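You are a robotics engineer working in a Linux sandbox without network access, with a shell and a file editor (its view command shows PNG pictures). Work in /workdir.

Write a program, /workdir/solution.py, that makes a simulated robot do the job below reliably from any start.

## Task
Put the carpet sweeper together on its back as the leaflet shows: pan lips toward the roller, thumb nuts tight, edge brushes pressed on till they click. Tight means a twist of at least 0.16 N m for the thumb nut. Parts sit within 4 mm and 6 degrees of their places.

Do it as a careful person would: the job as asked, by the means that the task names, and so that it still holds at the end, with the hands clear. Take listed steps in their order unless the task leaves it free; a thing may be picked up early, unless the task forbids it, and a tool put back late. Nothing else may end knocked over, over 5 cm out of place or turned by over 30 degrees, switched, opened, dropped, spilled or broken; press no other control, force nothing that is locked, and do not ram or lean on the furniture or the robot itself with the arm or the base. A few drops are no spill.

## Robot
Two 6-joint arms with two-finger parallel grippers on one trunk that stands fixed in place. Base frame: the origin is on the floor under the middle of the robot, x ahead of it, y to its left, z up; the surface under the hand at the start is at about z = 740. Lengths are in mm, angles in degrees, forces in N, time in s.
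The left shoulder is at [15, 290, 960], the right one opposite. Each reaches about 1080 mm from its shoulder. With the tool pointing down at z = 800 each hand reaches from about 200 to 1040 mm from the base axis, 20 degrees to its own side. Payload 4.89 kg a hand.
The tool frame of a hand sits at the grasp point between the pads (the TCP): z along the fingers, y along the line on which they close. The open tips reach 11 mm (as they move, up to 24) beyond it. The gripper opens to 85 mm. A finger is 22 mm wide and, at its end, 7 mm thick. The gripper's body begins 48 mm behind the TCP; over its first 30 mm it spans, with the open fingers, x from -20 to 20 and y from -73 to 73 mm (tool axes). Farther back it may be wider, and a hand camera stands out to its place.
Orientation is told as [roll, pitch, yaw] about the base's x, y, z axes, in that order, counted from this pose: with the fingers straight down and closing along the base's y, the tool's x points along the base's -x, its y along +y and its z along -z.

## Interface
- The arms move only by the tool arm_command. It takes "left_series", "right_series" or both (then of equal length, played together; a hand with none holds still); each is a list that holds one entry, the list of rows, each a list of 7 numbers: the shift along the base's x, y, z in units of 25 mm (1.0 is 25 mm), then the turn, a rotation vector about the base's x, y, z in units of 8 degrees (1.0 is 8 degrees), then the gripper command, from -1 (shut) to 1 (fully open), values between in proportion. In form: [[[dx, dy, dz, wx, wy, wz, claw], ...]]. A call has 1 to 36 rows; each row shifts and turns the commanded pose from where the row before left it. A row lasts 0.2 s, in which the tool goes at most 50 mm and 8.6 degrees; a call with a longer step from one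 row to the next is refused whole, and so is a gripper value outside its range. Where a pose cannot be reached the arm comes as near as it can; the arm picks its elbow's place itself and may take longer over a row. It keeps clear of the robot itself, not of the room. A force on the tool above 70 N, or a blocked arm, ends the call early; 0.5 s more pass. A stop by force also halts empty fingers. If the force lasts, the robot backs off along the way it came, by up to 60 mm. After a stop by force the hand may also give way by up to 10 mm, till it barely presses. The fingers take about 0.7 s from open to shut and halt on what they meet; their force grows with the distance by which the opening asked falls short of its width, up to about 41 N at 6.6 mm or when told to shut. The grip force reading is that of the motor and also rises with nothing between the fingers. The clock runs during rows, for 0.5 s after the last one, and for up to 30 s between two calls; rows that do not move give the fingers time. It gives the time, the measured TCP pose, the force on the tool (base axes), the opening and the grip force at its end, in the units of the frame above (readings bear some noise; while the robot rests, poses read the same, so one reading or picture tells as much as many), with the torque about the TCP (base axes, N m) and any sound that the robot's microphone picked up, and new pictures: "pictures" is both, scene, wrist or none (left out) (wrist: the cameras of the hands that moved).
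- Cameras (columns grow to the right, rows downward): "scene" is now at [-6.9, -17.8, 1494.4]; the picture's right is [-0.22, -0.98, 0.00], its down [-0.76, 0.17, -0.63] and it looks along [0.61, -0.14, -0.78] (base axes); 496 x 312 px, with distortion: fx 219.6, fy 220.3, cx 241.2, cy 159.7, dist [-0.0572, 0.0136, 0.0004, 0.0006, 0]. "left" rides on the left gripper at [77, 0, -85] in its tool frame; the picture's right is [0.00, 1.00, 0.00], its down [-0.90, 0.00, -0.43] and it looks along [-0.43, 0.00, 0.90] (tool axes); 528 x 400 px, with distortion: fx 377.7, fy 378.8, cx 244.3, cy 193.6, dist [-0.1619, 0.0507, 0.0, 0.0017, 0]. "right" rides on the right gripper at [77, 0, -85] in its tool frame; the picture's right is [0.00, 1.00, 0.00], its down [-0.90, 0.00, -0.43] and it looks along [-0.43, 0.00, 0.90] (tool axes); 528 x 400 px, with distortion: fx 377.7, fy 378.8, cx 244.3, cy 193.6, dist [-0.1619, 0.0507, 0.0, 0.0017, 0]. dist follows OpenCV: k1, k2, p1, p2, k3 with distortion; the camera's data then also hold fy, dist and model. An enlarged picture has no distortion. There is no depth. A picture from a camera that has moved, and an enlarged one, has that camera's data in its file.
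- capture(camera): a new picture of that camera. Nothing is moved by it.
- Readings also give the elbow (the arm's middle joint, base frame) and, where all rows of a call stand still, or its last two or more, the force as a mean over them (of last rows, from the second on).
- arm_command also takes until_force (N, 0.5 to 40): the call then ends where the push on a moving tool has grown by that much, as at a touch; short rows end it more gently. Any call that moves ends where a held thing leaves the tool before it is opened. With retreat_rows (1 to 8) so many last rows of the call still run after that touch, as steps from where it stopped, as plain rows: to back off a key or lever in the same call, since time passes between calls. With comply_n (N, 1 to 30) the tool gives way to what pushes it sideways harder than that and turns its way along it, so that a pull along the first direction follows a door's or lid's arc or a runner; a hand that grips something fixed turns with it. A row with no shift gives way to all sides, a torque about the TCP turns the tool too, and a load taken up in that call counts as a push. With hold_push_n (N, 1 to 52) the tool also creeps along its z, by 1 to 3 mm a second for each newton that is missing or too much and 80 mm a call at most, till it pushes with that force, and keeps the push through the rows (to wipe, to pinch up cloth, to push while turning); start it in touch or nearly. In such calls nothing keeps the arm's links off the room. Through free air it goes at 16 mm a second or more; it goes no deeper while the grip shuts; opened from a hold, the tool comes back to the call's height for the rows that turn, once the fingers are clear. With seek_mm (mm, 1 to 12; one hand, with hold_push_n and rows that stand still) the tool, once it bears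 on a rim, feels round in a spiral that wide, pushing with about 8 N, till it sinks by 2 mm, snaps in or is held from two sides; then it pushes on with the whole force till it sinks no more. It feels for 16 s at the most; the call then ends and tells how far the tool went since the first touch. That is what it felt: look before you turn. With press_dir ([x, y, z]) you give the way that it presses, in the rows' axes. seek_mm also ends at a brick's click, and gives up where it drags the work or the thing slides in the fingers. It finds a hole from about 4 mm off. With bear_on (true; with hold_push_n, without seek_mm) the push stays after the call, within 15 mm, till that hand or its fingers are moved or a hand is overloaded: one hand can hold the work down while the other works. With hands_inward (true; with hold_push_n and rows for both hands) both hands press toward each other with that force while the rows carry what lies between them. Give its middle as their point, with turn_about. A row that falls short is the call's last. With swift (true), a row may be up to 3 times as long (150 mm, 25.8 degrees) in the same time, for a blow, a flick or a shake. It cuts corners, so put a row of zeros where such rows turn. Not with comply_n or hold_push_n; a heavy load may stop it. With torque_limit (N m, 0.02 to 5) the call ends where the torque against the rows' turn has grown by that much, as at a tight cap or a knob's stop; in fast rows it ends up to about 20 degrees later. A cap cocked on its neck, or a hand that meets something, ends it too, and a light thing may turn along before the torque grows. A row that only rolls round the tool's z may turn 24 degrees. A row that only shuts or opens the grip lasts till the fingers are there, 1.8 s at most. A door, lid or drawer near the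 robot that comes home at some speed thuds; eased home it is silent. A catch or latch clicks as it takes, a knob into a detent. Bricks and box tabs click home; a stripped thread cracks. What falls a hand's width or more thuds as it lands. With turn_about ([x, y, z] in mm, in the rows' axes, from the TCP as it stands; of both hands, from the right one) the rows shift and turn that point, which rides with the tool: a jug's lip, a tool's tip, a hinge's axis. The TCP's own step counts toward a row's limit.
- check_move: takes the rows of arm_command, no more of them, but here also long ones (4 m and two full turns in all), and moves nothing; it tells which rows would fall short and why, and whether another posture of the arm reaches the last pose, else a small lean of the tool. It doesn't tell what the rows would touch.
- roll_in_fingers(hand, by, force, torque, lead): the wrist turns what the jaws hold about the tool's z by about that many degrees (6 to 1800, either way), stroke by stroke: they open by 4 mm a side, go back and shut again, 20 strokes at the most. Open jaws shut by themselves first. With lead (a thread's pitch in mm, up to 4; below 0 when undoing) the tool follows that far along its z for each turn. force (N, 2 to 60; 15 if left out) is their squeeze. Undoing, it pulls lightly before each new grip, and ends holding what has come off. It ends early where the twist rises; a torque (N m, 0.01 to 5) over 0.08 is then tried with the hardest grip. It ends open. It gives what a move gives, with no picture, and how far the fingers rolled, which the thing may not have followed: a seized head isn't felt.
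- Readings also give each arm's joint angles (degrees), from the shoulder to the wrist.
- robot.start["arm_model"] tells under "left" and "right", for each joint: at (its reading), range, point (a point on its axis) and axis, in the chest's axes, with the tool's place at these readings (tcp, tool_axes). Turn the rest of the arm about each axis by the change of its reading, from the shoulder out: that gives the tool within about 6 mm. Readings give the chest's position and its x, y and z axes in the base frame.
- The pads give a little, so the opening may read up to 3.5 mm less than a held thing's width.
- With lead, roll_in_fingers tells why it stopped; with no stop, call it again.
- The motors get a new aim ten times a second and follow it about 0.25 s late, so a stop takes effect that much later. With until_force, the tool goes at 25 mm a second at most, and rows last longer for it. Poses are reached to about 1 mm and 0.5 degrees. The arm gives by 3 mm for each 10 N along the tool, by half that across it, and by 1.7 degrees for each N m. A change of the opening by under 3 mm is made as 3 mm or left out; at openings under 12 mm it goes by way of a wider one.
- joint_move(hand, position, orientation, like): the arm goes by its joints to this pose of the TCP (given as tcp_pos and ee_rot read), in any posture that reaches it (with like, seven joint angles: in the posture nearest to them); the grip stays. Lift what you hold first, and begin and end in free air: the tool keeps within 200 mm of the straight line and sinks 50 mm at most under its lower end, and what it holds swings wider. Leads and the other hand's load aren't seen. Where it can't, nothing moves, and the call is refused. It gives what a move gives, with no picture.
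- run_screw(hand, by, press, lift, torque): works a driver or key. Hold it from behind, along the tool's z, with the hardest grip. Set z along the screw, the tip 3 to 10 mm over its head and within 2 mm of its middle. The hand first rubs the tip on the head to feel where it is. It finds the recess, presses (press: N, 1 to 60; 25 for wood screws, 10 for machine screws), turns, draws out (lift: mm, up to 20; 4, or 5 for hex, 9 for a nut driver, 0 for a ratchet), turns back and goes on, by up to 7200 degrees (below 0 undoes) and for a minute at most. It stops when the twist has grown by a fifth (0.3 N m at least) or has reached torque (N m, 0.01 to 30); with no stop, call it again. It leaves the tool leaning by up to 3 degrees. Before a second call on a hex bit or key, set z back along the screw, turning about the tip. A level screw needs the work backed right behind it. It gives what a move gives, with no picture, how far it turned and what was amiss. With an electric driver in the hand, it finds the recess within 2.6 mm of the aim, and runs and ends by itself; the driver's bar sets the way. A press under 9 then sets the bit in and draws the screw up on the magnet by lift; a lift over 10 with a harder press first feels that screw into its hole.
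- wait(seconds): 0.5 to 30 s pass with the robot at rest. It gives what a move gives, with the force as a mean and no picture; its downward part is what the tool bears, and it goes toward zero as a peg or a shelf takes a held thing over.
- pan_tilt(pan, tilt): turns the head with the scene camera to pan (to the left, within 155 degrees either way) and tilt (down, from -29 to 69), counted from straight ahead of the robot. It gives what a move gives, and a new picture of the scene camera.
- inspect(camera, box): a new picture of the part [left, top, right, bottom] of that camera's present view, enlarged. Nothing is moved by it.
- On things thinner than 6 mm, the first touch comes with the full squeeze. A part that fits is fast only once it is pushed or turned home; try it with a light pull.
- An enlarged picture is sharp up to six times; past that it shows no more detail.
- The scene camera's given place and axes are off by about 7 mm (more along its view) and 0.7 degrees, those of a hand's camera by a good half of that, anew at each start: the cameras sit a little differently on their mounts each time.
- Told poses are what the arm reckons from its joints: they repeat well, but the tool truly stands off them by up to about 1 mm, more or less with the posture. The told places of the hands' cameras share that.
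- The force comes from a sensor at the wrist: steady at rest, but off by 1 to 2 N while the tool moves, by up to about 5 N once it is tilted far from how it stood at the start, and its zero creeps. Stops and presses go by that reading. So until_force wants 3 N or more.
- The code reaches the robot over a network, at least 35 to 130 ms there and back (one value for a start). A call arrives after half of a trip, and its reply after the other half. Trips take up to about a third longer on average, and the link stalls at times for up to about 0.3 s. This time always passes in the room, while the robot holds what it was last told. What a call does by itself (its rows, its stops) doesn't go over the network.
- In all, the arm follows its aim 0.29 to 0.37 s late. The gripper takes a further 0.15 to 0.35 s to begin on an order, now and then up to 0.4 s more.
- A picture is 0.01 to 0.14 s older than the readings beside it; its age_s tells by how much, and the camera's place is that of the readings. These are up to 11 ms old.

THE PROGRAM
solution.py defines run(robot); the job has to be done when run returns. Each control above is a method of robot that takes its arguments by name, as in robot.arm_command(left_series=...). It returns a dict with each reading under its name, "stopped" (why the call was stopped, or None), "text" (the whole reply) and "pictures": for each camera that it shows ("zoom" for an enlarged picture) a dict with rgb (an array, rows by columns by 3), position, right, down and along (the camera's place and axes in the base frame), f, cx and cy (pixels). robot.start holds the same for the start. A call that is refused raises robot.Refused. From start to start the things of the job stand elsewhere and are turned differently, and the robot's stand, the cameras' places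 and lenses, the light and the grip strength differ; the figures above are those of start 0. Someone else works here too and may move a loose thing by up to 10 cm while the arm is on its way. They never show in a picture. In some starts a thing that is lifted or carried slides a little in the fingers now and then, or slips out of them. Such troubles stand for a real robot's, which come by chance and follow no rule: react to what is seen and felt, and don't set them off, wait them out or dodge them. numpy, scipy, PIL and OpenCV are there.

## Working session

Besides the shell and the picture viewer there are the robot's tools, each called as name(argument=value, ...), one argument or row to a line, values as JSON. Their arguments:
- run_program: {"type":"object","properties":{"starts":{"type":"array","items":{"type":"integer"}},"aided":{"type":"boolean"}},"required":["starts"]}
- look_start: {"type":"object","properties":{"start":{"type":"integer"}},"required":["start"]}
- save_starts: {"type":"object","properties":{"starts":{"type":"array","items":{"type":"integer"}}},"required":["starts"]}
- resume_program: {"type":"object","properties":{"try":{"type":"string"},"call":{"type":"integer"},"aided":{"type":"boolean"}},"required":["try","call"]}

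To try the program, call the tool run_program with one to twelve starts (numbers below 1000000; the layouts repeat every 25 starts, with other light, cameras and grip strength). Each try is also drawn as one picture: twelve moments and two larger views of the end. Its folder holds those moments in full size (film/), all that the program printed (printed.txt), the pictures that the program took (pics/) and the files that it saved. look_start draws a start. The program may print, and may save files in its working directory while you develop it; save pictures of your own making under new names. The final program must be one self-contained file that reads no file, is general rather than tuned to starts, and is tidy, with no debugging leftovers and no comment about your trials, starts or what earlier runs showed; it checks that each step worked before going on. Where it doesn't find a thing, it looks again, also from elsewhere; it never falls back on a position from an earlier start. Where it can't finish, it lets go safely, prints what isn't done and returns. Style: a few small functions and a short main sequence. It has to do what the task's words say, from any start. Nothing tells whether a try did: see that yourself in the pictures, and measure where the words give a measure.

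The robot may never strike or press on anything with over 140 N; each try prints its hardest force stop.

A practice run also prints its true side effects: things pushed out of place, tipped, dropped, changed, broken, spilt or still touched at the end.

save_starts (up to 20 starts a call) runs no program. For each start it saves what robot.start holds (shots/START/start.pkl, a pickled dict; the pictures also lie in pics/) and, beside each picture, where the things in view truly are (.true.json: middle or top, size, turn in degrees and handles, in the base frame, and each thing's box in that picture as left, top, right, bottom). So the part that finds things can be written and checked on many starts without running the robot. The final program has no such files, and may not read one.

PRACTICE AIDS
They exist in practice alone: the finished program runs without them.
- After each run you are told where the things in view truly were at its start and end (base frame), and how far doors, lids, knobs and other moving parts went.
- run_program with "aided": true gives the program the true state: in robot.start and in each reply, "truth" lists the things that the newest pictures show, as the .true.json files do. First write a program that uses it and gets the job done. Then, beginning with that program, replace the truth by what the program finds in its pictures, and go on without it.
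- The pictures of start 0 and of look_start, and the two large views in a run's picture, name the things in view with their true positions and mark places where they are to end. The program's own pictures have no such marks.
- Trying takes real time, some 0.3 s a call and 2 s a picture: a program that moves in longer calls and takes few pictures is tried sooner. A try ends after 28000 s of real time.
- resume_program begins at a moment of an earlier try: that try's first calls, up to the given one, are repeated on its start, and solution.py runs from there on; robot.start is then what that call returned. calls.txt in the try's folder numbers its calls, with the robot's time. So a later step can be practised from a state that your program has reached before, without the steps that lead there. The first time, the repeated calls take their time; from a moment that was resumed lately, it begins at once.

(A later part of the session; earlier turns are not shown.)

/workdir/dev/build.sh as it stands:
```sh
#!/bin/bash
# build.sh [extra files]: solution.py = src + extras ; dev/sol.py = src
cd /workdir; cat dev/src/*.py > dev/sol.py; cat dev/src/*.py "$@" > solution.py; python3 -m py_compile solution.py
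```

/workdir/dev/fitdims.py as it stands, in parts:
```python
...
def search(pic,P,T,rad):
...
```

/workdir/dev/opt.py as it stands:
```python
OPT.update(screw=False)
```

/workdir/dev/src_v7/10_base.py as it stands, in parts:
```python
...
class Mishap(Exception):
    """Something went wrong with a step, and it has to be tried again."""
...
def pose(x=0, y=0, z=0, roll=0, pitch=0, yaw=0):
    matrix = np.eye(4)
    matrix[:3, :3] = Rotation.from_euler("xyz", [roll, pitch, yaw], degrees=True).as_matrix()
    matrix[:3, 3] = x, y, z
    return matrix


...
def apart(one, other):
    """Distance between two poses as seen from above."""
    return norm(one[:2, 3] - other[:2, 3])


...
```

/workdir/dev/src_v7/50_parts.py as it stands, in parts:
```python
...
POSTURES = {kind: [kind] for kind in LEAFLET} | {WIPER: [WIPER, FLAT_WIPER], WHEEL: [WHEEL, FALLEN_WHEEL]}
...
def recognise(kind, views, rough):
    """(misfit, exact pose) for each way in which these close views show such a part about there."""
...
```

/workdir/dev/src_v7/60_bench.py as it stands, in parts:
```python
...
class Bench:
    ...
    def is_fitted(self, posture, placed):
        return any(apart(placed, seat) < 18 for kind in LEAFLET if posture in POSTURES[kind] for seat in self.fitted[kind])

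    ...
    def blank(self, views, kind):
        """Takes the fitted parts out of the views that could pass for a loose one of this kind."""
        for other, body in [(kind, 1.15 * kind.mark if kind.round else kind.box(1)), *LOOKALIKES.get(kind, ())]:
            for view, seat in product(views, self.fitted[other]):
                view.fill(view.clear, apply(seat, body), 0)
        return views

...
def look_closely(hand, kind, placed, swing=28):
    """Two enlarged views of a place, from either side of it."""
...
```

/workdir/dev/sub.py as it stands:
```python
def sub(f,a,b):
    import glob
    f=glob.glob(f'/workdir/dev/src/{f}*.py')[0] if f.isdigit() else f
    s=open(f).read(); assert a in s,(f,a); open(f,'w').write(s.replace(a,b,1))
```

```bash
cd /workdir && cat dev/src/80_handle.py
```

```text
# ---------------------------------------------------------------- handling

SEARCH = np.vstack([ring(1.2 * step, 0, max(1, 6 * step)) for step in range(4)])
THREAD_PITCH, NUT_TORQUE = 0.8, 0.25


def check_hold(hand, kind):
    if abs(hand.width() - kind.width) > min(6, kind.width / 2):
        raise Mishap(f"the {kind.name} is not between the fingers")


def tip_up(plan):
    """One finger bears on the thin edge of a strip that lies flat, so that it rears up; the other folds it upright."""
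    hand, wide = plan.hand, plan.hand.opening
    hand.feel(pose(z=-9) @ hand.pose())
    start = pose(z=-1.5) @ hand.pose()
    with suppress(Mishap):
        for hand.opening in (wide, 36, 30, 24):
            hand.move(pose(*plan.part[:2, 1] * (wide - hand.opening) / 2, 0.3 * max(0, 30 - hand.opening)) @ start, until_force=40)
    hand.grip(0)
    grasp = pose(-inv(plan.grasp)[0, 3], 0, 30)
    seat = min((WIPER.seats[0] @ pose(yaw=turn) for turn in (0, 180)), key=lambda seat: awkwardness(hand, seat @ grasp))
    return Plan(plan.cost, hand, WIPER, hand.pose() @ inv(grasp), grasp, seat)


def take(bench, plan):
    hand, kind, target = plan.hand, plan.kind, plan.part @ plan.grasp
    hand.opening = kind.width + 12
    before = target @ pose(z=36)
    lowest = apply(before, np.vstack(finger_bodies(hand.opening)))[:, 2].min()
    hand.travel(pose(z=max(0, 28 - lowest)) @ before)
    if not ((tilt(target) < 8 or hand.feel(before)) and hand.feel(target)):
        bench.obstacles.append(apply(hand.pose(), np.vstack(finger_bodies(hand.opening)[:2])))
        raise Mishap("something is in the fingers' way")
    if kind is FLAT_WIPER:
        return tip_up(plan)
    hand.grip(0)
    check_hold(hand, kind)
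    return plan


def let_go(hand, clearance=10):
    """Opens the jaws a little and draws the hand back along its fingers."""
    if hand.opening == 0 and hand.width() > 1.5:
        hand.grip(hand.width() + clearance)
    hand.move(hand.pose() @ pose(z=40), step=12)


def come_free(hand):
    """After a mishap: puts down whatever the hand still holds, and draws it clear."""
    with suppress(Mishap):
        if hand.opening == 0 and hand.grip(0) > 1.5:
            hand.feel(pose(z=TABLE - hand.pose()[2, 3]) @ hand.pose())
    with suppress(Mishap):
        if not hand.parked:
            let_go(hand)


def pose_in_hand(hand, kind, held):
    """Where the part is in the hand by a picture, since it may have slid along the pads."""
    if kind in (WIPER, ROLLER, BRUSH):
        return held
    view = hand.zoom(apply(hand.pose() @ held, kind.box(8)))
    spin = pose(yaw=-numbers(held)[5]) if kind.round else np.eye(4)
    guess = hand.pose() @ held @ spin
    for _, placed in refine(kind, [view], [guess], np.minimum(kind.freedom, (4, 1, 3, 0.5, 4, 0.5))):
        return held @ spin @ pose(*numbers(inv(guess) @ placed) * [1, 0, 1, 0, 1, 0]) @ inv(spin)
    return held


def lower(hand, kind, seat, held, height):
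    """Lowers the part from that height over a seat till it touches; gives how high it is then."""
    target = seat @ inv(held)
    hand.move(pose(z=height) @ target, step=10)
    hand.feel(pose(z=-1.5) @ target)
    check_hold(hand, kind)
    return (hand.pose() @ held)[2, 3] - seat[2, 3]


def ease_home(hand):
    """A strip that has caught with one end dips into the slot with the other: slides it till that meets the slot's end."""
    hand.feel(pose(z=-9) @ hand.pose(), force=10, step=2)
    start = pose(z=2.5) @ hand.pose()
    hand.move(start)
    for way in (1, -1):
        if not hand.move(pose(y=10 * way) @ start, step=1.2, until_force=4):
            hand.feel(pose(0, -3.2 * way, -14) @ hand.pose(), force=10, step=2)
            return


def insert(hand, kind, seat, held):
    """Lowers the part into its seat, and feels around for it where it catches; True once it is in.

    A part with a hole is first set on its pin off centre, which tells just how low it hangs in the fingers.
    """
    height, rim = kind.entry + 6, [kind.entry]
    if kind.round:
        beside = pose(*5.5 * hand.pose()[:3, 1]) @ seat
        error = np.clip(lower(hand, kind, beside, held, height + 3) - kind.entry, -4, 9)
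        seat, height = pose(z=error) @ seat, kind.entry
    for offset in SEARCH:
        height = lower(hand, kind, pose(*offset) @ seat, held, height + 3)
        if height < kind.engaged + np.clip(np.median(rim) - kind.entry, 0, 0 if kind.round else 6):
            if kind is WIPER and height > 4:
                ease_home(hand)
            return True
        rim.append(height)
    return False


def set_down(bench, kind, held):
    """Stands the part on a free spot of the board that both hands can reach."""
    hand, clutter, (grip, _) = bench.hand, bench.clutter(), upright(kind, inv(held))
    options = []
    for x, y, yaw in product(range(-195, 100, 25), range(-350, 351, 25), (0, 90, -90)):
        spot = pose(x, y, BOARD + kind.size[2], yaw=yaw)
        room = clutter.query(kind.solid(spot)[::5], distance_upper_bound=50)[0].min()
        if room > 6 and np.all(ground(apply(spot, kind.box(15))) == BOARD):
            cost = 3 * max(0, 32 - room) + 0.03 * apart(spot, hand.pose()) + awkwardness(hand, spot @ grip)
            cost += crowding(clutter, spot @ grip, kind.width + 20)
            options.append((cost + sum(min(awkwardness(other, spot), 60) for other in bench.hands.values()), spot))
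    for _, spot in sorted(options, key=first)[:40:8]:
        hand.travel(pose(z=45) @ spot @ grip)
        hand.feel(pose(z=-6) @ spot @ grip, force=4)
        if (hand.pose() @ held)[2, 3] < spot[2, 3] + 8:
            break
    bench.note(kind, hand.pose() @ held)
    let_go(hand)


def drag_out(bench, kind, part):
    """Sets the shut finger tips on a part that they cannot get round, and slides it toward free room."""
    hand, clutter = bench.hand, bench.clutter(but=part)

    def room(way):
        points = np.vstack([kind.solid(part) + way * share for share in (0.3, 0.6, 1)])
        return np.minimum(clutter.query(points)[0], 25).mean() * on_table(part[:3, 3] + 1.7 * way)

    way = max(ring(60, 0, 16), key=room)
    hand.opening = 0
    hand.travel(pose(*part[:2, 3], kind.solid(part)[:, 2].max() + 60))
    hand.feel(pose(*part[:2, 3], TABLE))
    hand.move(pose(z=-1.5) @ hand.pose())
    hand.move(pose(*way[:2], -1.5) @ hand.pose(), step=4, until_force=9)
    bench.misses.clear()
    raise Mishap(f"the {kind.name} had to be moved first")


def pick_up(bench, plan):
    hand = bench.use(plan.hand.side)
    if plan.grasp is None or sum(apart(missed, plan.part) < 25 for missed in bench.misses) > 1:
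        drag_out(bench, plan.kind, plan.part)
    bench.misses.append(plan.part)
    taken = take(bench, plan)
    bench.misses.pop()
    if plan.kind.holder is not None and abs(wrap(numbers(plan.part)[5], 90)) < 3:
        bench.obstacles.append(apply(plan.part, plan.kind.holder))
    lifted = pose(z=45) @ hand.pose()
    inward = max(0, -150 - plan.part[0, 3]) * plan.kind.round   # what can roll is not raised over the table's edge
    hand.move(lifted, pose(inward) @ lifted, step=12)
    check_hold(hand, taken.kind)
    return taken


def bring(bench, plan):
    """Picks the part up and puts it in its seat (True), or down where it can be gripped better (False)."""
    plan = pick_up(bench, plan)
    hand, kind, held = plan.hand, plan.kind, inv(plan.grasp)
    if plan.seat is not None:
        hand.travel(pose(z=kind.entry + 22) @ plan.seat @ plan.grasp, 60 if kind.round else TRAVEL_HEIGHT)
        check_hold(hand, kind)
        held = pose_in_hand(hand, kind, held)
        if insert(hand, kind, plan.seat, held):
            let_go(hand, kind.clearance)
            return True
    set_down(bench, kind, held)
    if plan.seat is not None:
        raise Mishap(f"the {kind.name} does not go into its seat")
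    return False


def touch(hand, x, y, top):
    """Sets the shut finger tips on what stands there; gives how far over that height they met it."""
    target = pose(x, y, top + tip_reach(0))
    hand.opening = 0
    hand.travel(pose(z=20) @ target)
    hand.feel(pose(z=-7) @ target)
    return hand.pose()[2, 3] - target[2, 3]


def touch_cover(hand, side):
    return touch(hand, 0, 116 * side, 3)


def surround(hand, kind, placed):
    """Sets the open jaws round a part that stands on its pin."""
    target = placed @ pose(z=kind.grip_point[2] + tip_reach(kind.width) - 4)
    hand.opening = kind.width + kind.clearance
    hand.travel(pose(z=30) @ target)
    if not hand.feel(target):
        raise Mishap(f"the fingers do not go round the {kind.name}")
    return target


def screw_on(bench, nut, seat):
    """Runs the nut down its stud till it takes the full torque, and feels that it is down on the cover."""
    hand = min(bench.hands.values(), key=lambda hand: awkwardness(hand, seat) + 30 * (hand is not bench.hand))
    bench.use(hand.side)
    high = np.clip(nut[2, 3] - seat[2, 3], 1, 6)
    lowest = surround(hand, NUT, pose(*nut[:2, 3], seat[2, 3] + high))[2, 3] - high + 1
    for _ in range(5):
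        if hand.roll(1800, force=15, torque=NUT_TORQUE, lead=THREAD_PITCH):
            let_go(hand)
            if abs(touch(hand, *seat[:2, 3], seat[2, 3] + NUT.size[2]) - touch_cover(hand, np.sign(seat[1, 3]))) < 1.3:
                return
            break
        hand.move(pose(*nut[:2, 3], max(hand.pose()[2, 3], lowest)))
    raise Mishap("the nut is not tight on the cover")


def ease_off(hand):
    hand.command([np.zeros(6)] * 3, hold_push_n=2)
    let_go(hand)


def press(hand, lowest):
    """Pushes down harder and harder till there is a click or the hand sinks under that height, and lets go."""
    for force in range(20, 53, 8):
        if not hand.clicked and hand.pose()[2, 3] > lowest:
            hand.command([np.zeros(6)] * 5, hold_push_n=force)
    ease_off(hand)


def press_on(bench, brush, seat):
    """One hand presses the brush down till it clicks; the other bears on the far cover, or the shell would tip.

    A grip softens the blow as the brush goes home, so the finger tips are only used where the grip slips.
    """
    holder, presser = sorted(bench.hands.values(), key=lambda hand: SIDES[hand.side] * seat[1, 3])
    touch_cover(holder, SIDES[holder.side])
    holder.command([np.zeros(6)] * 6, hold_push_n=20, bear_on=True)
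    target = surround(presser, BRUSH, pose(*brush[:2, 3], seat[2, 3] + 6, yaw=-90 * SIDES[presser.side]))
    presser.grip(0)
    check_hold(presser, BRUSH)
    press(presser, target[2, 3] - 5)
    if not presser.clicked:
        touch(presser, *seat[:2, 3], seat[2, 3] + BRUSH.size[2])
        press(presser, presser.pose()[2, 3] - 10)
    ease_off(holder)
    if not presser.clicked:
        raise Mishap("the brush did not click")


def secure(bench, kind, seat):
    """Sees that the part is in its seat, and fastens it if it needs that."""
    placed = seen_at(bench, kind, seat)
    if placed is None or not in_seat(kind, placed, seat):
        raise Mishap(f"the {kind.name} is not in its seat")
    if kind is NUT:
        screw_on(bench, placed, seat)
    elif kind is BRUSH and not any(hand.clicked for hand in bench.hands.values()):
        press_on(bench, placed, seat)
    bench.fitted[kind].append(seat)
    bench.obstacles.append(kind.solid(seat))


def fit_part(bench, kind, seat):
    for hand in bench.hands.values():
        hand.clicked = False
    for _ in range(12):
        try:
            plan = next_plan(bench, kind, seat)
            if plan is None or bring(bench, plan):
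                return secure(bench, kind, seat)
        except Mishap:
            by_seat = apart(bench.hand.pose(), seat) < 150 or kind is BRUSH
            for hand in bench.hands.values():
                come_free(hand)
            with suppress(Mishap):
                follow_shell(bench)
                bench.survey(POSTURES[kind])
            if by_seat:
                bench.loose[kind].append(seat)
    raise Failed(f"a {kind.name} could not be fitted")


# ---------------------------------------------------------------- the job

def assemble(bench):
    for side in ("right", "left"):
        calibrate(bench.use(side))
        balance_colours(bench.hand)
    bench.survey(LEAFLET)
    for kind in LEAFLET:
        for seat in kind.seats:
            fit_part(bench, kind, seat)
        for posture in POSTURES[kind]:
            bench.loose[posture].clear()


def run(robot):
    frame = find_shell(robot)
    if frame is None:
        print("Nothing is done: the sweeper's shell was not found.")
        return
    bench = Bench(robot, frame)
    try:
        assemble(bench)
        print("The sweeper is put together.")
    except (Failed, Mishap, robot.Refused) as trouble:
        missing = {kind.name: len(kind.seats) - len(bench.fitted[kind]) for kind in LEAFLET}
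        print(f"Stopped, as {trouble}. Not fitted:", ", ".join(f"{count} x {name}" for name, count in missing.items() if count))
    for step, hand in product((come_free, Hand.park), bench.hands.values()):
        with suppress(Mishap, robot.Refused):
            step(hand)
```

```bash
cd /workdir && cat dev/src/40_shell.py dev/src/50_parts.py; cat dev/sub.py dev/reg.py
```

```text
# ---------------------------------------------------------------- the shell

RIM = dots(mirrored([
    [(93, 68, 0), (93, 125, 0)], [(0, 127.75, 0), (90, 127.75, 0)], [(76.3, 87, 0), (76.3, 120, 0)],
    [(90.4, 35, 0), (90.4, 76, 0)],
    *([(x0, y, 0), (x1, y, 0)] for y in (80.3, 83.7, 122.35) for x0, x1 in ((7, 30), (44, 74)))]) - [0, 0, 0.5], 4.0)
COVERED_RIM = dots(mirrored([*rectangle(0, 93, 80.65, 125.35, 2.6)[:3], *rectangle(9.3, 62.5, 94.5, 111.5, 2.6)]), 3.0)
RIM_CORNERS = block((-93, 93), (-128, 128), (0,))
SHELL_SHIFTS = np.array([pose(x, y, yaw=yaw) for x, y, yaw in product(range(-39, 40, 3), range(-39, 40, 3), (-2, 0, 2))])


def rough_shell(view):
    """Pose of the shell in the view's frame, by matching its red shape from above, and how well that fits."""
    cell, low, high = 4.0, np.array([250, -600]), np.array([1100, 600])
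    grid = np.stack(np.meshgrid(*(np.arange(a, b, cell) for a, b in zip(low, high)), indexing="ij"), -1)
    pixels = view.project(np.dstack([grid, np.full(grid.shape[:2], RIM_OVER_FLOOR - 8)]))
    redness = ((red(view)[view.index(pixels)] - 0.4) * view.shows(pixels)).astype(np.float32)
    around = np.stack(np.meshgrid(*[np.arange(-50, 51) * cell] * 2, [0], indexing="ij"), -1)[:, :, 0]
    found = []
    for yaw in range(-45, 46, 2):
        x, y, _ = abs(np.moveaxis(apply(pose(yaw=-yaw), around), -1, 0))
        inside = (x < 93) & (y < 128) | (abs(x - 44) < 14) & (y < 161)
        border = (x < 125) & (y < 165) & ~inside
        score = cv2.filter2D(redness, -1, np.float32(inside / inside.sum() - border / border.sum()),
                             borderType=cv2.BORDER_CONSTANT)
        found.append((score.max(), yaw, grid.reshape(-1, 2)[score.argmax()]))
    score, yaw, middle = max(found, key=lambda match: match[0])
    return pose(*middle, RIM_OVER_FLOOR, yaw=yaw), score


def find_shell(robot):
    """The shell's rough pose in the base frame, from the head's camera; None if it is nowhere to be seen."""
    picture = robot.start["pictures"]["scene"]
    for pan, tilt in ((0, 50), (25, 50), (-25, 50), (0, 35), (None, None)):
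        frame, score = rough_shell(View(picture, np.eye(4)))
        if score > 0.5:
            return frame
        if pan is not None:
            picture = robot.pan_tilt(pan=pan, tilt=tilt)["pictures"]["scene"]
    return None


def fit_shell(views, depth):
    """The share of the rim that fits, the shell's pose and how the camera sits on its hand.

    Both poses are changes to what the views were made with. The search starts with the camera moved
    by that depth along its view.
    """
    spread = np.array([15, 15, 0.7, 3, 4, 4, 7, 0.4, 0.4, 0.4])

    def to_cameras(trial):
        return [inv(view.camera @ pose(*trial[4:])) @ pose(*trial[:3], yaw=trial[3]) for view in views]

    sparse, seen = [part[::3] for part in RIM], []
    for view in views:
        poses = pose(*-depth * view.camera[:3, 2]) @ SHELL_SHIFTS
        seen.append(apply(inv(view.camera) @ poses[edge_scores(view, sparse, poses).argmax()], RIM_CORNERS))

    def cost(trial):
        gaps = [apply(placed, RIM_CORNERS) - found for placed, found in zip(to_cameras(trial), seen)]
        return np.r_[np.ravel(gaps) / 3, trial / spread]

    guess = least_squares(cost, np.zeros(10), loss="cauchy").x
    best, share = fit_edges(views, to_cameras, lambda view, placed: RIM, guess, spread, (10, 8, 6, 6, 4, 4, 3, 2, 2))
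    return share, pose(*best[:3], yaw=best[3]), pose(*best[4:])


def calibrate(hand):
    """Looks at the shell with the hand turned, lowered and leaning, to place both it and the camera."""
    side = SIDES[hand.side]
    stands = [pose(-75, 25 * side, 200), pose(-25, 45 * side, 160, yaw=90 * side), pose(-25, 45 * side, 160, yaw=-90 * side),
              pose(-40, 45 * side, 85), pose(-110, 30 * side, 110, pitch=-28), pose(-45, 45 * side, 170, pitch=14)]
    for _ in range(3):
        views = []
        for stand in stands:
            hand.visit(stand)
            views.append(hand.zoom(block((-100, 100), (-135, 135), (0,))))
        share, shift, mount = max((fit_shell(views, depth) for depth in (-16, -8, 0, 8, 16)), key=first)
        if share > 0.48:
            hand.frame, hand.mount = hand.frame @ shift, mount
            return
        stands = [pose(-10, 15 * side, 25) @ stand for stand in stands]
    raise Failed("the shell's rim could not be made out")


def balance_colours(hand):
    """Takes the board's wood as the measure for this camera's colours."""
    hand.visit(pose(-200, 100 * SIDES[hand.side], 230))
    view = hand.look()
    pixels = view.project(block(np.r_[-225:-105:6], np.r_[-200:201:6], (BOARD,)))
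    colours = view.smooth[view.index(pixels[view.shows(pixels)])] + 3
    hand.wood = np.median(colours / colours[:, 1:2], 0) * np.median(colours[:, 1])


def ground(points):
    """Height of the table, the board or the shell under these points."""
    x, y = points[..., 0], points[..., 1]
    return np.select([(abs(x) < 94) & (abs(y) < 129), (abs(x + 56) < 172.5) & (abs(y) < 420)], [0, BOARD], TABLE)


# ---------------------------------------------------------------- the parts

@dataclass(eq=False)
class Kind:
    """A kind of part. Its own frame has its middle as the origin, and the jaws close on it along y."""
    name: str
    size: tuple             # half of its length, width and height, with the holder that it comes in
    faces: list             # (colour, corners of a convex body); the first is the mark by which it is found
    bodies: list            # convex bodies whose outlines show as edges
    rests: list             # (height of its middle over the ground, tilt) for each way in which it may lie
    freedom: tuple          # how far it may be from such a rest, in the six numbers of a pose
    grip_point: tuple
    width: float            # between the pads
    clearance: float        # by how much the jaws open to let go
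    seats: list = ()
    entry: float = 0        # this far over its seat it may first meet the shell
    engaged: float = 0      # this far over its seat it is safely in
    evidence: float = 0.4   # share of its edges that has to show
    tolerance: float = 2.3  # mm by which a patch may differ from the mark
    screen: np.ndarray = None   # corners of bristles, which hide the bodies' edges
    stance: float = 0       # its tilt when it stands as it should
    lean: float = 24        # how far the hand may lean at its seat
    shifts: tuple = (0,)    # how far along x from the grip point it may be taken
    holder: np.ndarray = None   # points of the holder that it leaves behind

    def __post_init__(self):
        self.colour, self.mark = self.faces[0]
        self.round = self.freedom[5] < 1

    def box(self, margin):
        return block(*((-half - margin, half + margin) for half in self.size))

    def solid(self, placed):
        """Points that fill the room which it takes up."""
        return apply(placed, block(*(np.linspace(-half, half, int(half / 3) + 2) for half in self.size)))


def along(axis, body):
    """A round body, turned from the z axis onto the x (0) or y (1) axis."""
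    return np.roll(body, axis + 1, 1)


def plate(x, y, z):
    return block((-x, x), (-y, y), np.atleast_1d(z))


LIP = block((-75.5, 75.5), (17.3, 28), (20.2,))
PAN = Kind(
    "dust pan", (79, 28, 20), [(black, LIP), (pale, block((-75, 75), (-25, 15), (20,)))], [LIP, plate(78.7, 27.7, 19.7)],
    rests=[(20, 0)], freedom=(20, 20, 5, 6, 6, 10), grip_point=(0, 0, 8), width=56, clearance=8,
    seats=[pose(61.2, 0, -20, yaw=90), pose(-61.2, 0, -20, yaw=-90)], entry=40, engaged=12, evidence=0.48)
CORE = along(0, lathe((9, -78), (9, 78)))
ROLLER = Kind(
    "brush roller", (112, 25, 25), [(yellow, CORE)],
    [CORE, *(along(0, lathe((8.4, 97.3 * end), (8.4, 109.2 * end))) for end in (1, -1))],
    rests=[(29, 0)], freedom=(20, 20, 5, 0.01, 3, 10), grip_point=(0, 0, 0), width=50, clearance=4,
    seats=[pose(0, 0, -10, yaw=90)], entry=22, engaged=12.5, evidence=0.3, tolerance=3.2,
    screen=along(0, lathe((25, -62), (25, 62))), shifts=(0, -30, 30), holder=block((-82, 82), np.r_[-12:13:6], np.r_[-28:9:6]))
WIPER = Kind(
    "wiper strip", (64, 9, 16), [(orange, plate(60, 1.5, (-2, 16)))], [plate(60, 1.5, 16)],
    rests=[(18, 0)], freedom=(20, 20, 3, 3, 2, 10), grip_point=(0, 0, 8), width=3, clearance=11,
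    seats=[pose(95.2, 0, -2, yaw=90)], entry=18, engaged=12, evidence=0.5, shifts=(0, -25, 25, -45, 45),
    holder=block(np.r_[-66:67:6], (-8, 0, 8), (-18, -10, -2)))
STRIP = plate(60, 16, (-1.5, 1.5))
FLAT_WIPER = Kind(
    "wiper strip lying flat", (60, 16, 1.5), [(orange, STRIP)], [STRIP],
    rests=[(2, 0)], freedom=(20, 20, 3, 4, 2, 10), grip_point=(-30, -8.3, 0), width=32, clearance=12, shifts=(0, -20, 20))
TYRE, TREAD = lathe((24.6, -6), (25.8, -4.8), (25.8, 4.8), (24.6, 6)), along(1, lathe((25, -5.3), (25, 5.3)))
HUBS = [lathe((6.7, 6 * end), (6.7, 15.4 * end), (4, 18.1 * end)) for end in (1, -1)]
WHEEL = Kind(
    "wheel", (26, 26, 28), [(black, TREAD[TREAD[:, 2] > 4])], [along(1, body) for body in (TYRE, *HUBS)],
    rests=[(30, 0)], freedom=(20, 20, 4, 4, 0.01, 10), grip_point=(0, 0, 14), width=12, clearance=9,
    seats=[pose(x, y, -10) for y in (-103, 103) for x in (36, -36)], entry=19, engaged=7, evidence=0.3, tolerance=1.4,
    holder=block(np.r_[-12:13:6], (-20, 20), np.r_[-28:9:6]))
FALLEN_WHEEL = Kind(
    "fallen wheel", (26, 26, 26), [(cream, ring(19.5, 6)), (black, TYRE[TYRE[:, 0] < -20])], [TYRE, ring(19.5, 6)],
    rests=[(22, 0), (19.5, 36), (26, 90)], freedom=(20, 20, 5, 15, 15, 0.01), grip_point=(0, 0, 0), width=51.5, clearance=14,
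    tolerance=1.4, stance=90)
PLATE = plate(93, 22.35, (-1.5, 1.5))
COVER = Kind(
    "axle cover", (93, 30, 6), [(blue, PLATE)],
    [PLATE, *(plate(x, y, 1.5) + [middle * end, 0, 0] for middle, x, y in ((35.9, 26.6, 8.5), (84, 3.4, 3.4)) for end in (1, -1))],
    rests=[(9, 0)], freedom=(20, 20, 6, 4, 4, 10), grip_point=(-42, 0, -1), width=44.7, clearance=7,
    seats=[pose(0, y, 1.5) for y in (-103, 103)], entry=13, engaged=8.5, shifts=(0, -18, -36),
    holder=block((-72, 72), np.r_[-27:28:6], (-10, -2)))
KNURL = lathe((10.6, -6), (11.3, -5), (11.3, 5), (10.6, 6))
NUT = Kind(
    "thumb nut", (11.5, 11.5, 6), [(brass, KNURL)], [KNURL, ring(10.6, 6), ring(2.75, 6)],
    rests=[(6, 0), (11, 33), (11.5, 90)], freedom=(20, 20, 3, 15, 15, 0.01), grip_point=(0, 0, 0.5), width=22.5, clearance=9,
    seats=[pose(x, y, 9) for y in (-103, 103) for x in (84, -84)], entry=9.3, engaged=7.3, evidence=0.5, tolerance=0.95,
    shifts=(0, -3.5, 3.5, -7, 7))
BRUSH = Kind(
    "edge brush", (14.5, 14.5, 14), [(green, lathe((11, -14), (11, 0), (14.3, 13.5)))], [],
    rests=[(14, 0), (12.3, 81), (14, 180)], freedom=(20, 20, 3, 15, 15, 0.01), grip_point=(0, 0, -7), width=26, clearance=10,
    seats=[pose(x, y, 1.5, yaw=90) for x in (44, -44) for y in (-148, 148)], entry=11, engaged=6.5,
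    screen=lathe((10, 0), (16, 14)), lean=0, shifts=(0, -3.5, 3.5, -7, 7))
LEAFLET = (PAN, ROLLER, WIPER, WHEEL, COVER, NUT, BRUSH)
POSTURES = {kind: [kind] for kind in LEAFLET} | {WIPER: [WIPER, FLAT_WIPER], WHEEL: [WHEEL, FALLEN_WHEEL]}
LOOKALIKES = {WHEEL: [(ROLLER, CORE * [1.05, 3, 3]), (PAN, LIP)], NUT: [(ROLLER, CORE * [1.03, 1.3, 1.3]), (WIPER, WIPER.box(0))]}


# ---------------------------------------------------------------- finding parts in pictures

def contours(mask):
    found, nesting = cv2.findContours(mask, cv2.RETR_CCOMP, cv2.CHAIN_APPROX_NONE)
    return [contour[:, 0] for i, contour in enumerate(found) if nesting[0, i, 3] < 0]


def halves(blob, shape, radius):
    """The two discs' worth of a patch in which two round parts may have run together."""
    area = cv2.fillPoly(np.zeros(shape, np.uint8), [blob], 1)
    depth = cv2.distanceTransform(area, cv2.DIST_L2, 5)
    for _ in range(2):
        disc = cv2.circle(np.zeros_like(area), cv2.minMaxLoc(depth)[3], round(radius), 1, -1)
        depth[disc > 0] = 0
        yield from contours(area & disc)


def blobs(view, kind):
    """Outlines of the patches of the mark's colour that are not far too small for it."""
    scale = view.focal[0] / (view.camera[2, 3] - BOARD) * abs(view.camera[2, 2])
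    mask = kind.colour(view).astype(np.uint8) * view.clear
    if kind.screen is not None:
        mask = cv2.morphologyEx(mask, cv2.MORPH_CLOSE, np.ones((int(5 * scale) | 1,) * 2, np.uint8))
    mask = cv2.morphologyEx(mask, cv2.MORPH_OPEN, np.ones((int(1.5 * scale) | 1,) * 2, np.uint8))
    found = [blob for grade in range(mask.max()) for blob in contours(np.uint8(mask > grade))]
    if kind.round:
        radius = norm(kind.mark, axis=1).max() * scale * 1.05
        found += [half for blob in found if 1.4 < cv2.minEnclosingCircle(blob)[1] / radius < 2.3
                  for half in halves(blob, mask.shape, radius)]
    return [blob for blob in found if cv2.contourArea(blob) > 100 * scale ** 2]


def fit_mark(kind, sightings, guess, freedom):
    """Fits the mark's outline to a patch in each view; gives how many mm are left amiss, and the pose.

    A seventh number lets the patches be a little wider or narrower all round, as their colour fades out.
    """
    targets, spread = [], np.r_[freedom, 0.5]
    for view, blob in sightings:
        turns = np.radians(cv2.minAreaRect(blob)[2] + np.arange(0, 360, 15))
        ways = np.c_[np.cos(turns), np.sin(turns)]
        extents = blob @ ways.T
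        whole = view.shows(blob[extents.argmax(0)] + 3 * ways, 1)
        targets.append((view, ways, extents.max(0) + 0.5, whole, norm(guess[:3, 3] - view.camera[:3, 3]) / view.focal[0]))

    def gaps(trial):
        corners = apply(guess @ pose(*trial[:6]), kind.mark)
        found = [(((view.project(corners) @ ways.T).max(0) - extent) * mm + trial[6], whole)
                 for view, ways, extent, whole, mm in targets]
        return np.concatenate([np.where(whole, gap, np.minimum(gap, 0) + 0.05 * gap) for gap, whole in found])

    best = least_squares(lambda trial: np.r_[gaps(trial), trial / spread], np.zeros(7), x_scale=spread, loss="soft_l1", max_nfev=12)
    return np.sqrt(np.mean(best.fun ** 2)), guess @ pose(*best.x[:6])


def outline_of(kind):
    def outline(view, placed):
        def contour(corners):
            seen = view.pixels(apply(placed, corners)).astype(np.float32)
            return cv2.convexHull(seen, returnPoints=False)[:, 0], seen

        spacing = 4 * norm(placed[:3, 3]) / view.focal[0]
        points, directions = dots(np.vstack([loop(body[contour(body)[0]]) for body in kind.bodies]), spacing)
        if kind.screen is None:
            return points, directions
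        order, seen = contour(kind.screen)
        free = np.array([cv2.pointPolygonTest(seen[order], pixel, False) < 0 for pixel in view.pixels(apply(placed, points))])
        return points[free], directions[free]
    return outline


def fit_outline(kind, views, guess, freedom):
    """Fits a part's edges near a guess; gives the share of them that were found there, and its pose."""
    scale = np.mean([view.focal[0] / norm(guess[:3, 3] - view.camera[:3, 3]) for view in views])
    best, share = fit_edges(views, lambda trial: [inv(view.camera) @ guess @ pose(*trial) for view in views],
                            outline_of(kind), np.zeros(6), freedom, np.maximum(np.array([2.5, 2.5, 1.3, 0.8]) * scale, 2))
    return share, guess @ pose(*best)


def guesses(kind, view, blob):
    """The poses that a patch suggests; none if its size or its place is wrong."""
    middle, extent = kind.mark.mean(0), np.ptp(kind.mark, axis=0)
    for (height, tilt), level in product(kind.rests, (0, BOARD, TABLE)):
        centre, sides, yaw = cv2.minAreaRect(view.on_level(blob, level + height + middle[2])[:, :2].astype(np.float32))
        if (on_table(centre) and level in ground(ring(6, 0, 4)[:, :2] + centre)
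                and 0.7 < max(sides) / extent.max() < 2 and min(sides) < 2 * np.median(extent) + 10):
            yaw += 90 * (sides[1] > sides[0])
            for turn in range(0, 360, 60) if tilt % 180 else (0, 180) if kind is PAN else (0,):
                yield pose(*centre, level + height, pitch=tilt, yaw=yaw + turn) @ pose(*-middle[:2])


def on_table(place):
    return -270 < place[0] < (175 if -190 < place[1] < 225 else 330) and abs(place[1]) < 520


def coverage(view, colour, corners):
    """How much of a body shows in that colour."""
    area = np.zeros_like(view.clear)
    view.fill(area, corners, 1)
    whole = cv2.contourArea(cv2.convexHull(view.project(corners).astype(np.float32)))
    return ((colour(view) > 0) * view.clear * area).sum() / max(area.sum(), whole, 1)


def plausible(kind, views, placed):
    """Whether such a part could lie there, and its colours show there."""
    return (TABLE - 3 < placed[2, 3] < 50 and on_table(placed[:2, 3])
            and any(all(coverage(view, colour, apply(placed, corners)) > 0.45 for colour, corners in kind.faces) for view in views))


def nearest_patches(kind, views, patches, placed):
    sightings = []
    for view, some in zip(views, patches):
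        pixel = view.project(apply(placed, kind.mark.mean(0)))
        sightings += [(view, blob) for blob in sorted(some, key=lambda blob: norm(blob.mean(0) - pixel))[:1]]
    return sightings


def find_parts(kind, views, near=None):
    """(mm amiss, pose) for each way in which the views may show a part of this kind, the best match first."""
    patches = [blobs(view, kind) for view in views]
    found = []
    for blob in patches[0]:
        found += [fit_mark(kind, [(views[0], blob)] + nearest_patches(kind, views[1:], patches[1:], start), start, kind.freedom)
                  for start in guesses(kind, views[0], blob) if near is None or apart(start, near) < 45]
    return sorted(((amiss, placed) for amiss, placed in found if amiss < kind.tolerance and plausible(kind, views[:1], placed)), key=first)


def nudged(kind, views, guess, shifts):
    """The guess, moved by the one of these shifts that lays its outline best on the pictures' edges."""
    poses = guess @ shifts
    return poses[np.argmax(sum(edge_scores(view, outline_of(kind)(view, inv(view.camera) @ guess), poses) for view in views))]


def refine(kind, views, guesses, freedom):
    """(misfit, exact pose) for each of the guesses near which the views show such a part."""
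    if kind.bodies:
        fits = [fit_outline(kind, views, guess, freedom) for guess in guesses]
        return [(1 - share, placed) for share, placed in fits if share > kind.evidence]
    patches = [blobs(view, kind) for view in views]
    fits = [fit_mark(kind, nearest_patches(kind, views, patches, guess), guess, freedom) for guess in guesses if all(patches)]
    return [(amiss, placed) for amiss, placed in fits if amiss < kind.tolerance]


def bristly(views, placed):
    """Whether the upper end of a standing brush is speckled, as the bristles are and the hub is not."""
    points = lathe((6, 0), (8, 0)) + apply(placed, [0, 0, BRUSH.size[2] * np.sign(placed[2, 2])])
    return np.mean([np.median(abs(np.diff(view.lightness[view.index(view.project(points))]))) for view in views]) > 0.11


NUDGES = np.array([pose(x, y, z, yaw=yaw) for x, y, z, yaw in product(np.arange(-9, 10, 1.5), np.arange(-4.5, 5, 1.5), (-3, 0, 3), (-1.5, 0, 1.5))])


def recognise(kind, views, rough):
    """(misfit, exact pose) for each way in which these close views show such a part about there."""
    found = [placed for _, placed in find_parts(kind, views, near=rough)]
    if not found and kind.bodies:
        found = [placed for view in views for _, placed in find_parts(kind, [view], near=rough)]
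        found = [nudged(kind, views, placed, NUDGES) for placed in found or [rough]]
    if kind is PAN:
        lip = LIP.mean(0)   # too narrow to tell how the pan is rolled about it
        found += [placed @ pose(*lip, roll=roll - numbers(placed)[3]) @ pose(*-lip) for placed in found[:2] for roll in (-11, 0, 11)]
    if kind is NUT:
        found = [placed @ pose(roll=180 * (tilt(placed) > 90)) for placed in found]
    if kind is BRUSH:
        found = [placed for placed in found if abs(placed[2, 2]) < 0.8 or bristly(views, placed) == (placed[2, 2] > 0)]
    return [(misfit, placed) for misfit, placed in refine(kind, views, found, kind.freedom) if plausible(kind, views, placed)]


def sub(f,a,b):
    import glob
    f=glob.glob(f'/workdir/dev/src/{f}*.py')[0] if f.isdigit() else f
    s=open(f).read(); assert a in s,(f,a); open(f,'w').write(s.replace(a,b,1))
# reg.py GLOB [kind] : offline regression of examine / seen_at / first survey against the logs
from vw import *
import glob,re,os,sol
from multiprocessing import Pool
ALL={p.name:(k,p) for k in LEAFLET for p in POSTURES[k]}
only=sys.argv[2:] 
def one(run):
    run=os.path.basename(run); kind=None; out=[]; n_ok=0; b=bench_of(run); b.hand=b.hands['left']
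    for l in open(f'../runs/{run}/log.txt'):
        m=re.search(r'plan Plan\(-?\w+,\w+,([a-z ]+),.*seat\[([^]]*)\]',l)
        if m: kind=ALL[m[1]][0]; s=pose(*map(float,m[2].split())); seat=min(kind.seats,key=lambda q:apart(q,s))
        m=re.search(r'DONE ([a-z ]+) \[([^]]*)\]',l)
        if m: k=ALL[m[1]][0]; s=pose(*map(float,m[2].split())); b.fitted[k].append(min(k.seats,key=lambda q:apart(q,s)))
        m=re.search(r'seen_at v(\d+) (None|\[[^]]*\])',l)
        if m and kind and (not only or kind.name.split()[-1] in only):
            n=int(m[1]); sol.look_closely=lambda *a,**k:[vw(run,n-1),vw(run,n)]
            P=sol.seen_at(b,kind,seat); now=P is not None and in_seat(kind,P,seat); was=m[2]!='None' and in_seat(kind,pose(*map(float,m[2][1:-1].split())),seat)
            if now!=was: out.append(f'{run} seat {kind.name} v{n} now {now} | {l.strip()[-60:]}')
            else: n_ok+=1
        m=re.search(r'examine \w+ v(\d+) ([a-z ]+) \[([^]]*)\] -> \((\[([^]]*)\])?',l)
        if m and (not only or ALL[m[2]][0].name.split()[-1] in only):
            n=int(m[1]); k,p=ALL[m[2]]; old=pose(*map(float,m[5].split())) if m[5] else None
            rough=pose(*map(float,m[3].split()),yaw=numbers(old)[5] if m[5] else 0); sol.look_closely=lambda *a,**k:[vw(run,n-1),vw(run,n)]
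            r=sol.examine(b,k,p,rough)
            if bool(r)!=bool(m[5]) or r and norm(r[0][:3,3]-old[:3,3])>2: out.append(f'{run} ex {k.name} v{n} now {numbers(r[0]) if r else None} | {l.strip()[-90:]}')
            else: n_ok+=1
    return out,n_ok
if __name__=='__main__':
    with Pool(2) as p:
        tot=0
        for o,n in p.imap(one,sorted(glob.glob('../runs/'+sys.argv[1]))): tot+=n; o and print(*o,sep='\n')
    print('same',tot)
```

```bash
cd /workdir/dev && python3 - <<'EOF'
from sub import sub
sub('60','''    views = bench.blank(look_closely(bench.hand, posture, rough), kind)
    fits = [(misfit - 0.15 * (posture is kind), posture, placed) for posture in POSTURES[kind]
            for misfit, placed in recognise(posture, views, rough) if not bench.is_fitted(kind, placed)]
    if not fits:
        return []
    _, posture, placed = min(fits, key=first)
''','''    for _ in range(2):
        views = bench.blank(look_closely(bench.hand, posture, rough), kind)
        fits = [(misfit - 0.15 * (posture is kind), posture, placed) for posture in POSTURES[kind]
                for misfit, placed in recognise(posture, views, rough) if not bench.is_fitted(kind, placed)]
        if not fits:
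            return []
        _, posture, placed = min(fits, key=first)
        if apart(placed, rough) < 12 and (posture.round or abs(placed[:3, 0] @ rough[:3, 0]) > 0.97):
            break
        rough = placed   # it has been moved, so the views may not show all of it
''')
sub('80','''        if (hand.pose() @ held)[2, 3] < spot[2, 3] + 8:
            break
''','''        if (hand.pose() @ held)[2, 3] < spot[2, 3] + 8:
            break
    else:
        raise Mishap(f"there is no room to set the {kind.name} down")
''')
EOF
cd /workdir; grep -h "examine" runs/027*/log.txt runs/028*/log.txt | python3 -c "
import sys,re,numpy as np
n=0;k=0
for l in sys.stdin:
    m=re.search(r'examine \w+ v(\d+) ([a-z ]+) \[([^]]*)\] -> \((\[([^]]*)\])?',l)
    if m and m[5]:
        a=np.array(m[3].split(),float);b=np.array(m[5].split(),float);n+=1
        if np.linalg.norm(a[:2]-b[:2])>12: k+=1;print(l.strip()[:170])
print(k,n)"
```

```text
508/274    examine right v82 thumb nut [-212.8 173.9 -37.7] -> ([-210.6 129.6 -39 2 -0.8 -79.9]) err[0.9 -0.6 -1.2] tilt0
715/310    examine right v87 thumb nut [-210.9 129.6 -38.3] -> ([-213.6 174.1 -37.5 0.2 -0.3 177.9]) err[-0.2 0.1 0.3] tilt0
484/269    examine right v109 dust pan [153.9 -325.2 -48.4] -> ([128.8 -330.6 -25.4 -10.2 2.7 -74.5]) err[0.3 -0.1 -0.5] tilt11
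90/47    examine right v22 dust pan [162.5 -291.2 -34.2] -> ([198.4 -304.5 -30.2 -4.7 -0.3 164.5]) err[-10.7 5 2.9] tilt0
4 460
```

```bash
cd /workdir && echo "OPT.update(screw=True)" > dev/opt.py && dev/build.sh dev/hook.py dev/opt.py && rm -rf dev/src_v8 && cp -r dev/src dev/src_v8 && ls runs | grep -E "^02[78]" | tr '\n' ' '; df -h /workdir | tail -1
```

```text
027_start50 027_start51 027_start52 027_start54 027_start57 027_start61 027_start62 027_start63 027_start65 027_start66 027_start67 027_start69 028_start77 028_start78 028_start80 028_start81 028_start83 028_start84 028_start85 028_start87 028_start89 028_start90 028_start91 028_start93 /dev/vda        252G   12G   70G  15% /
```

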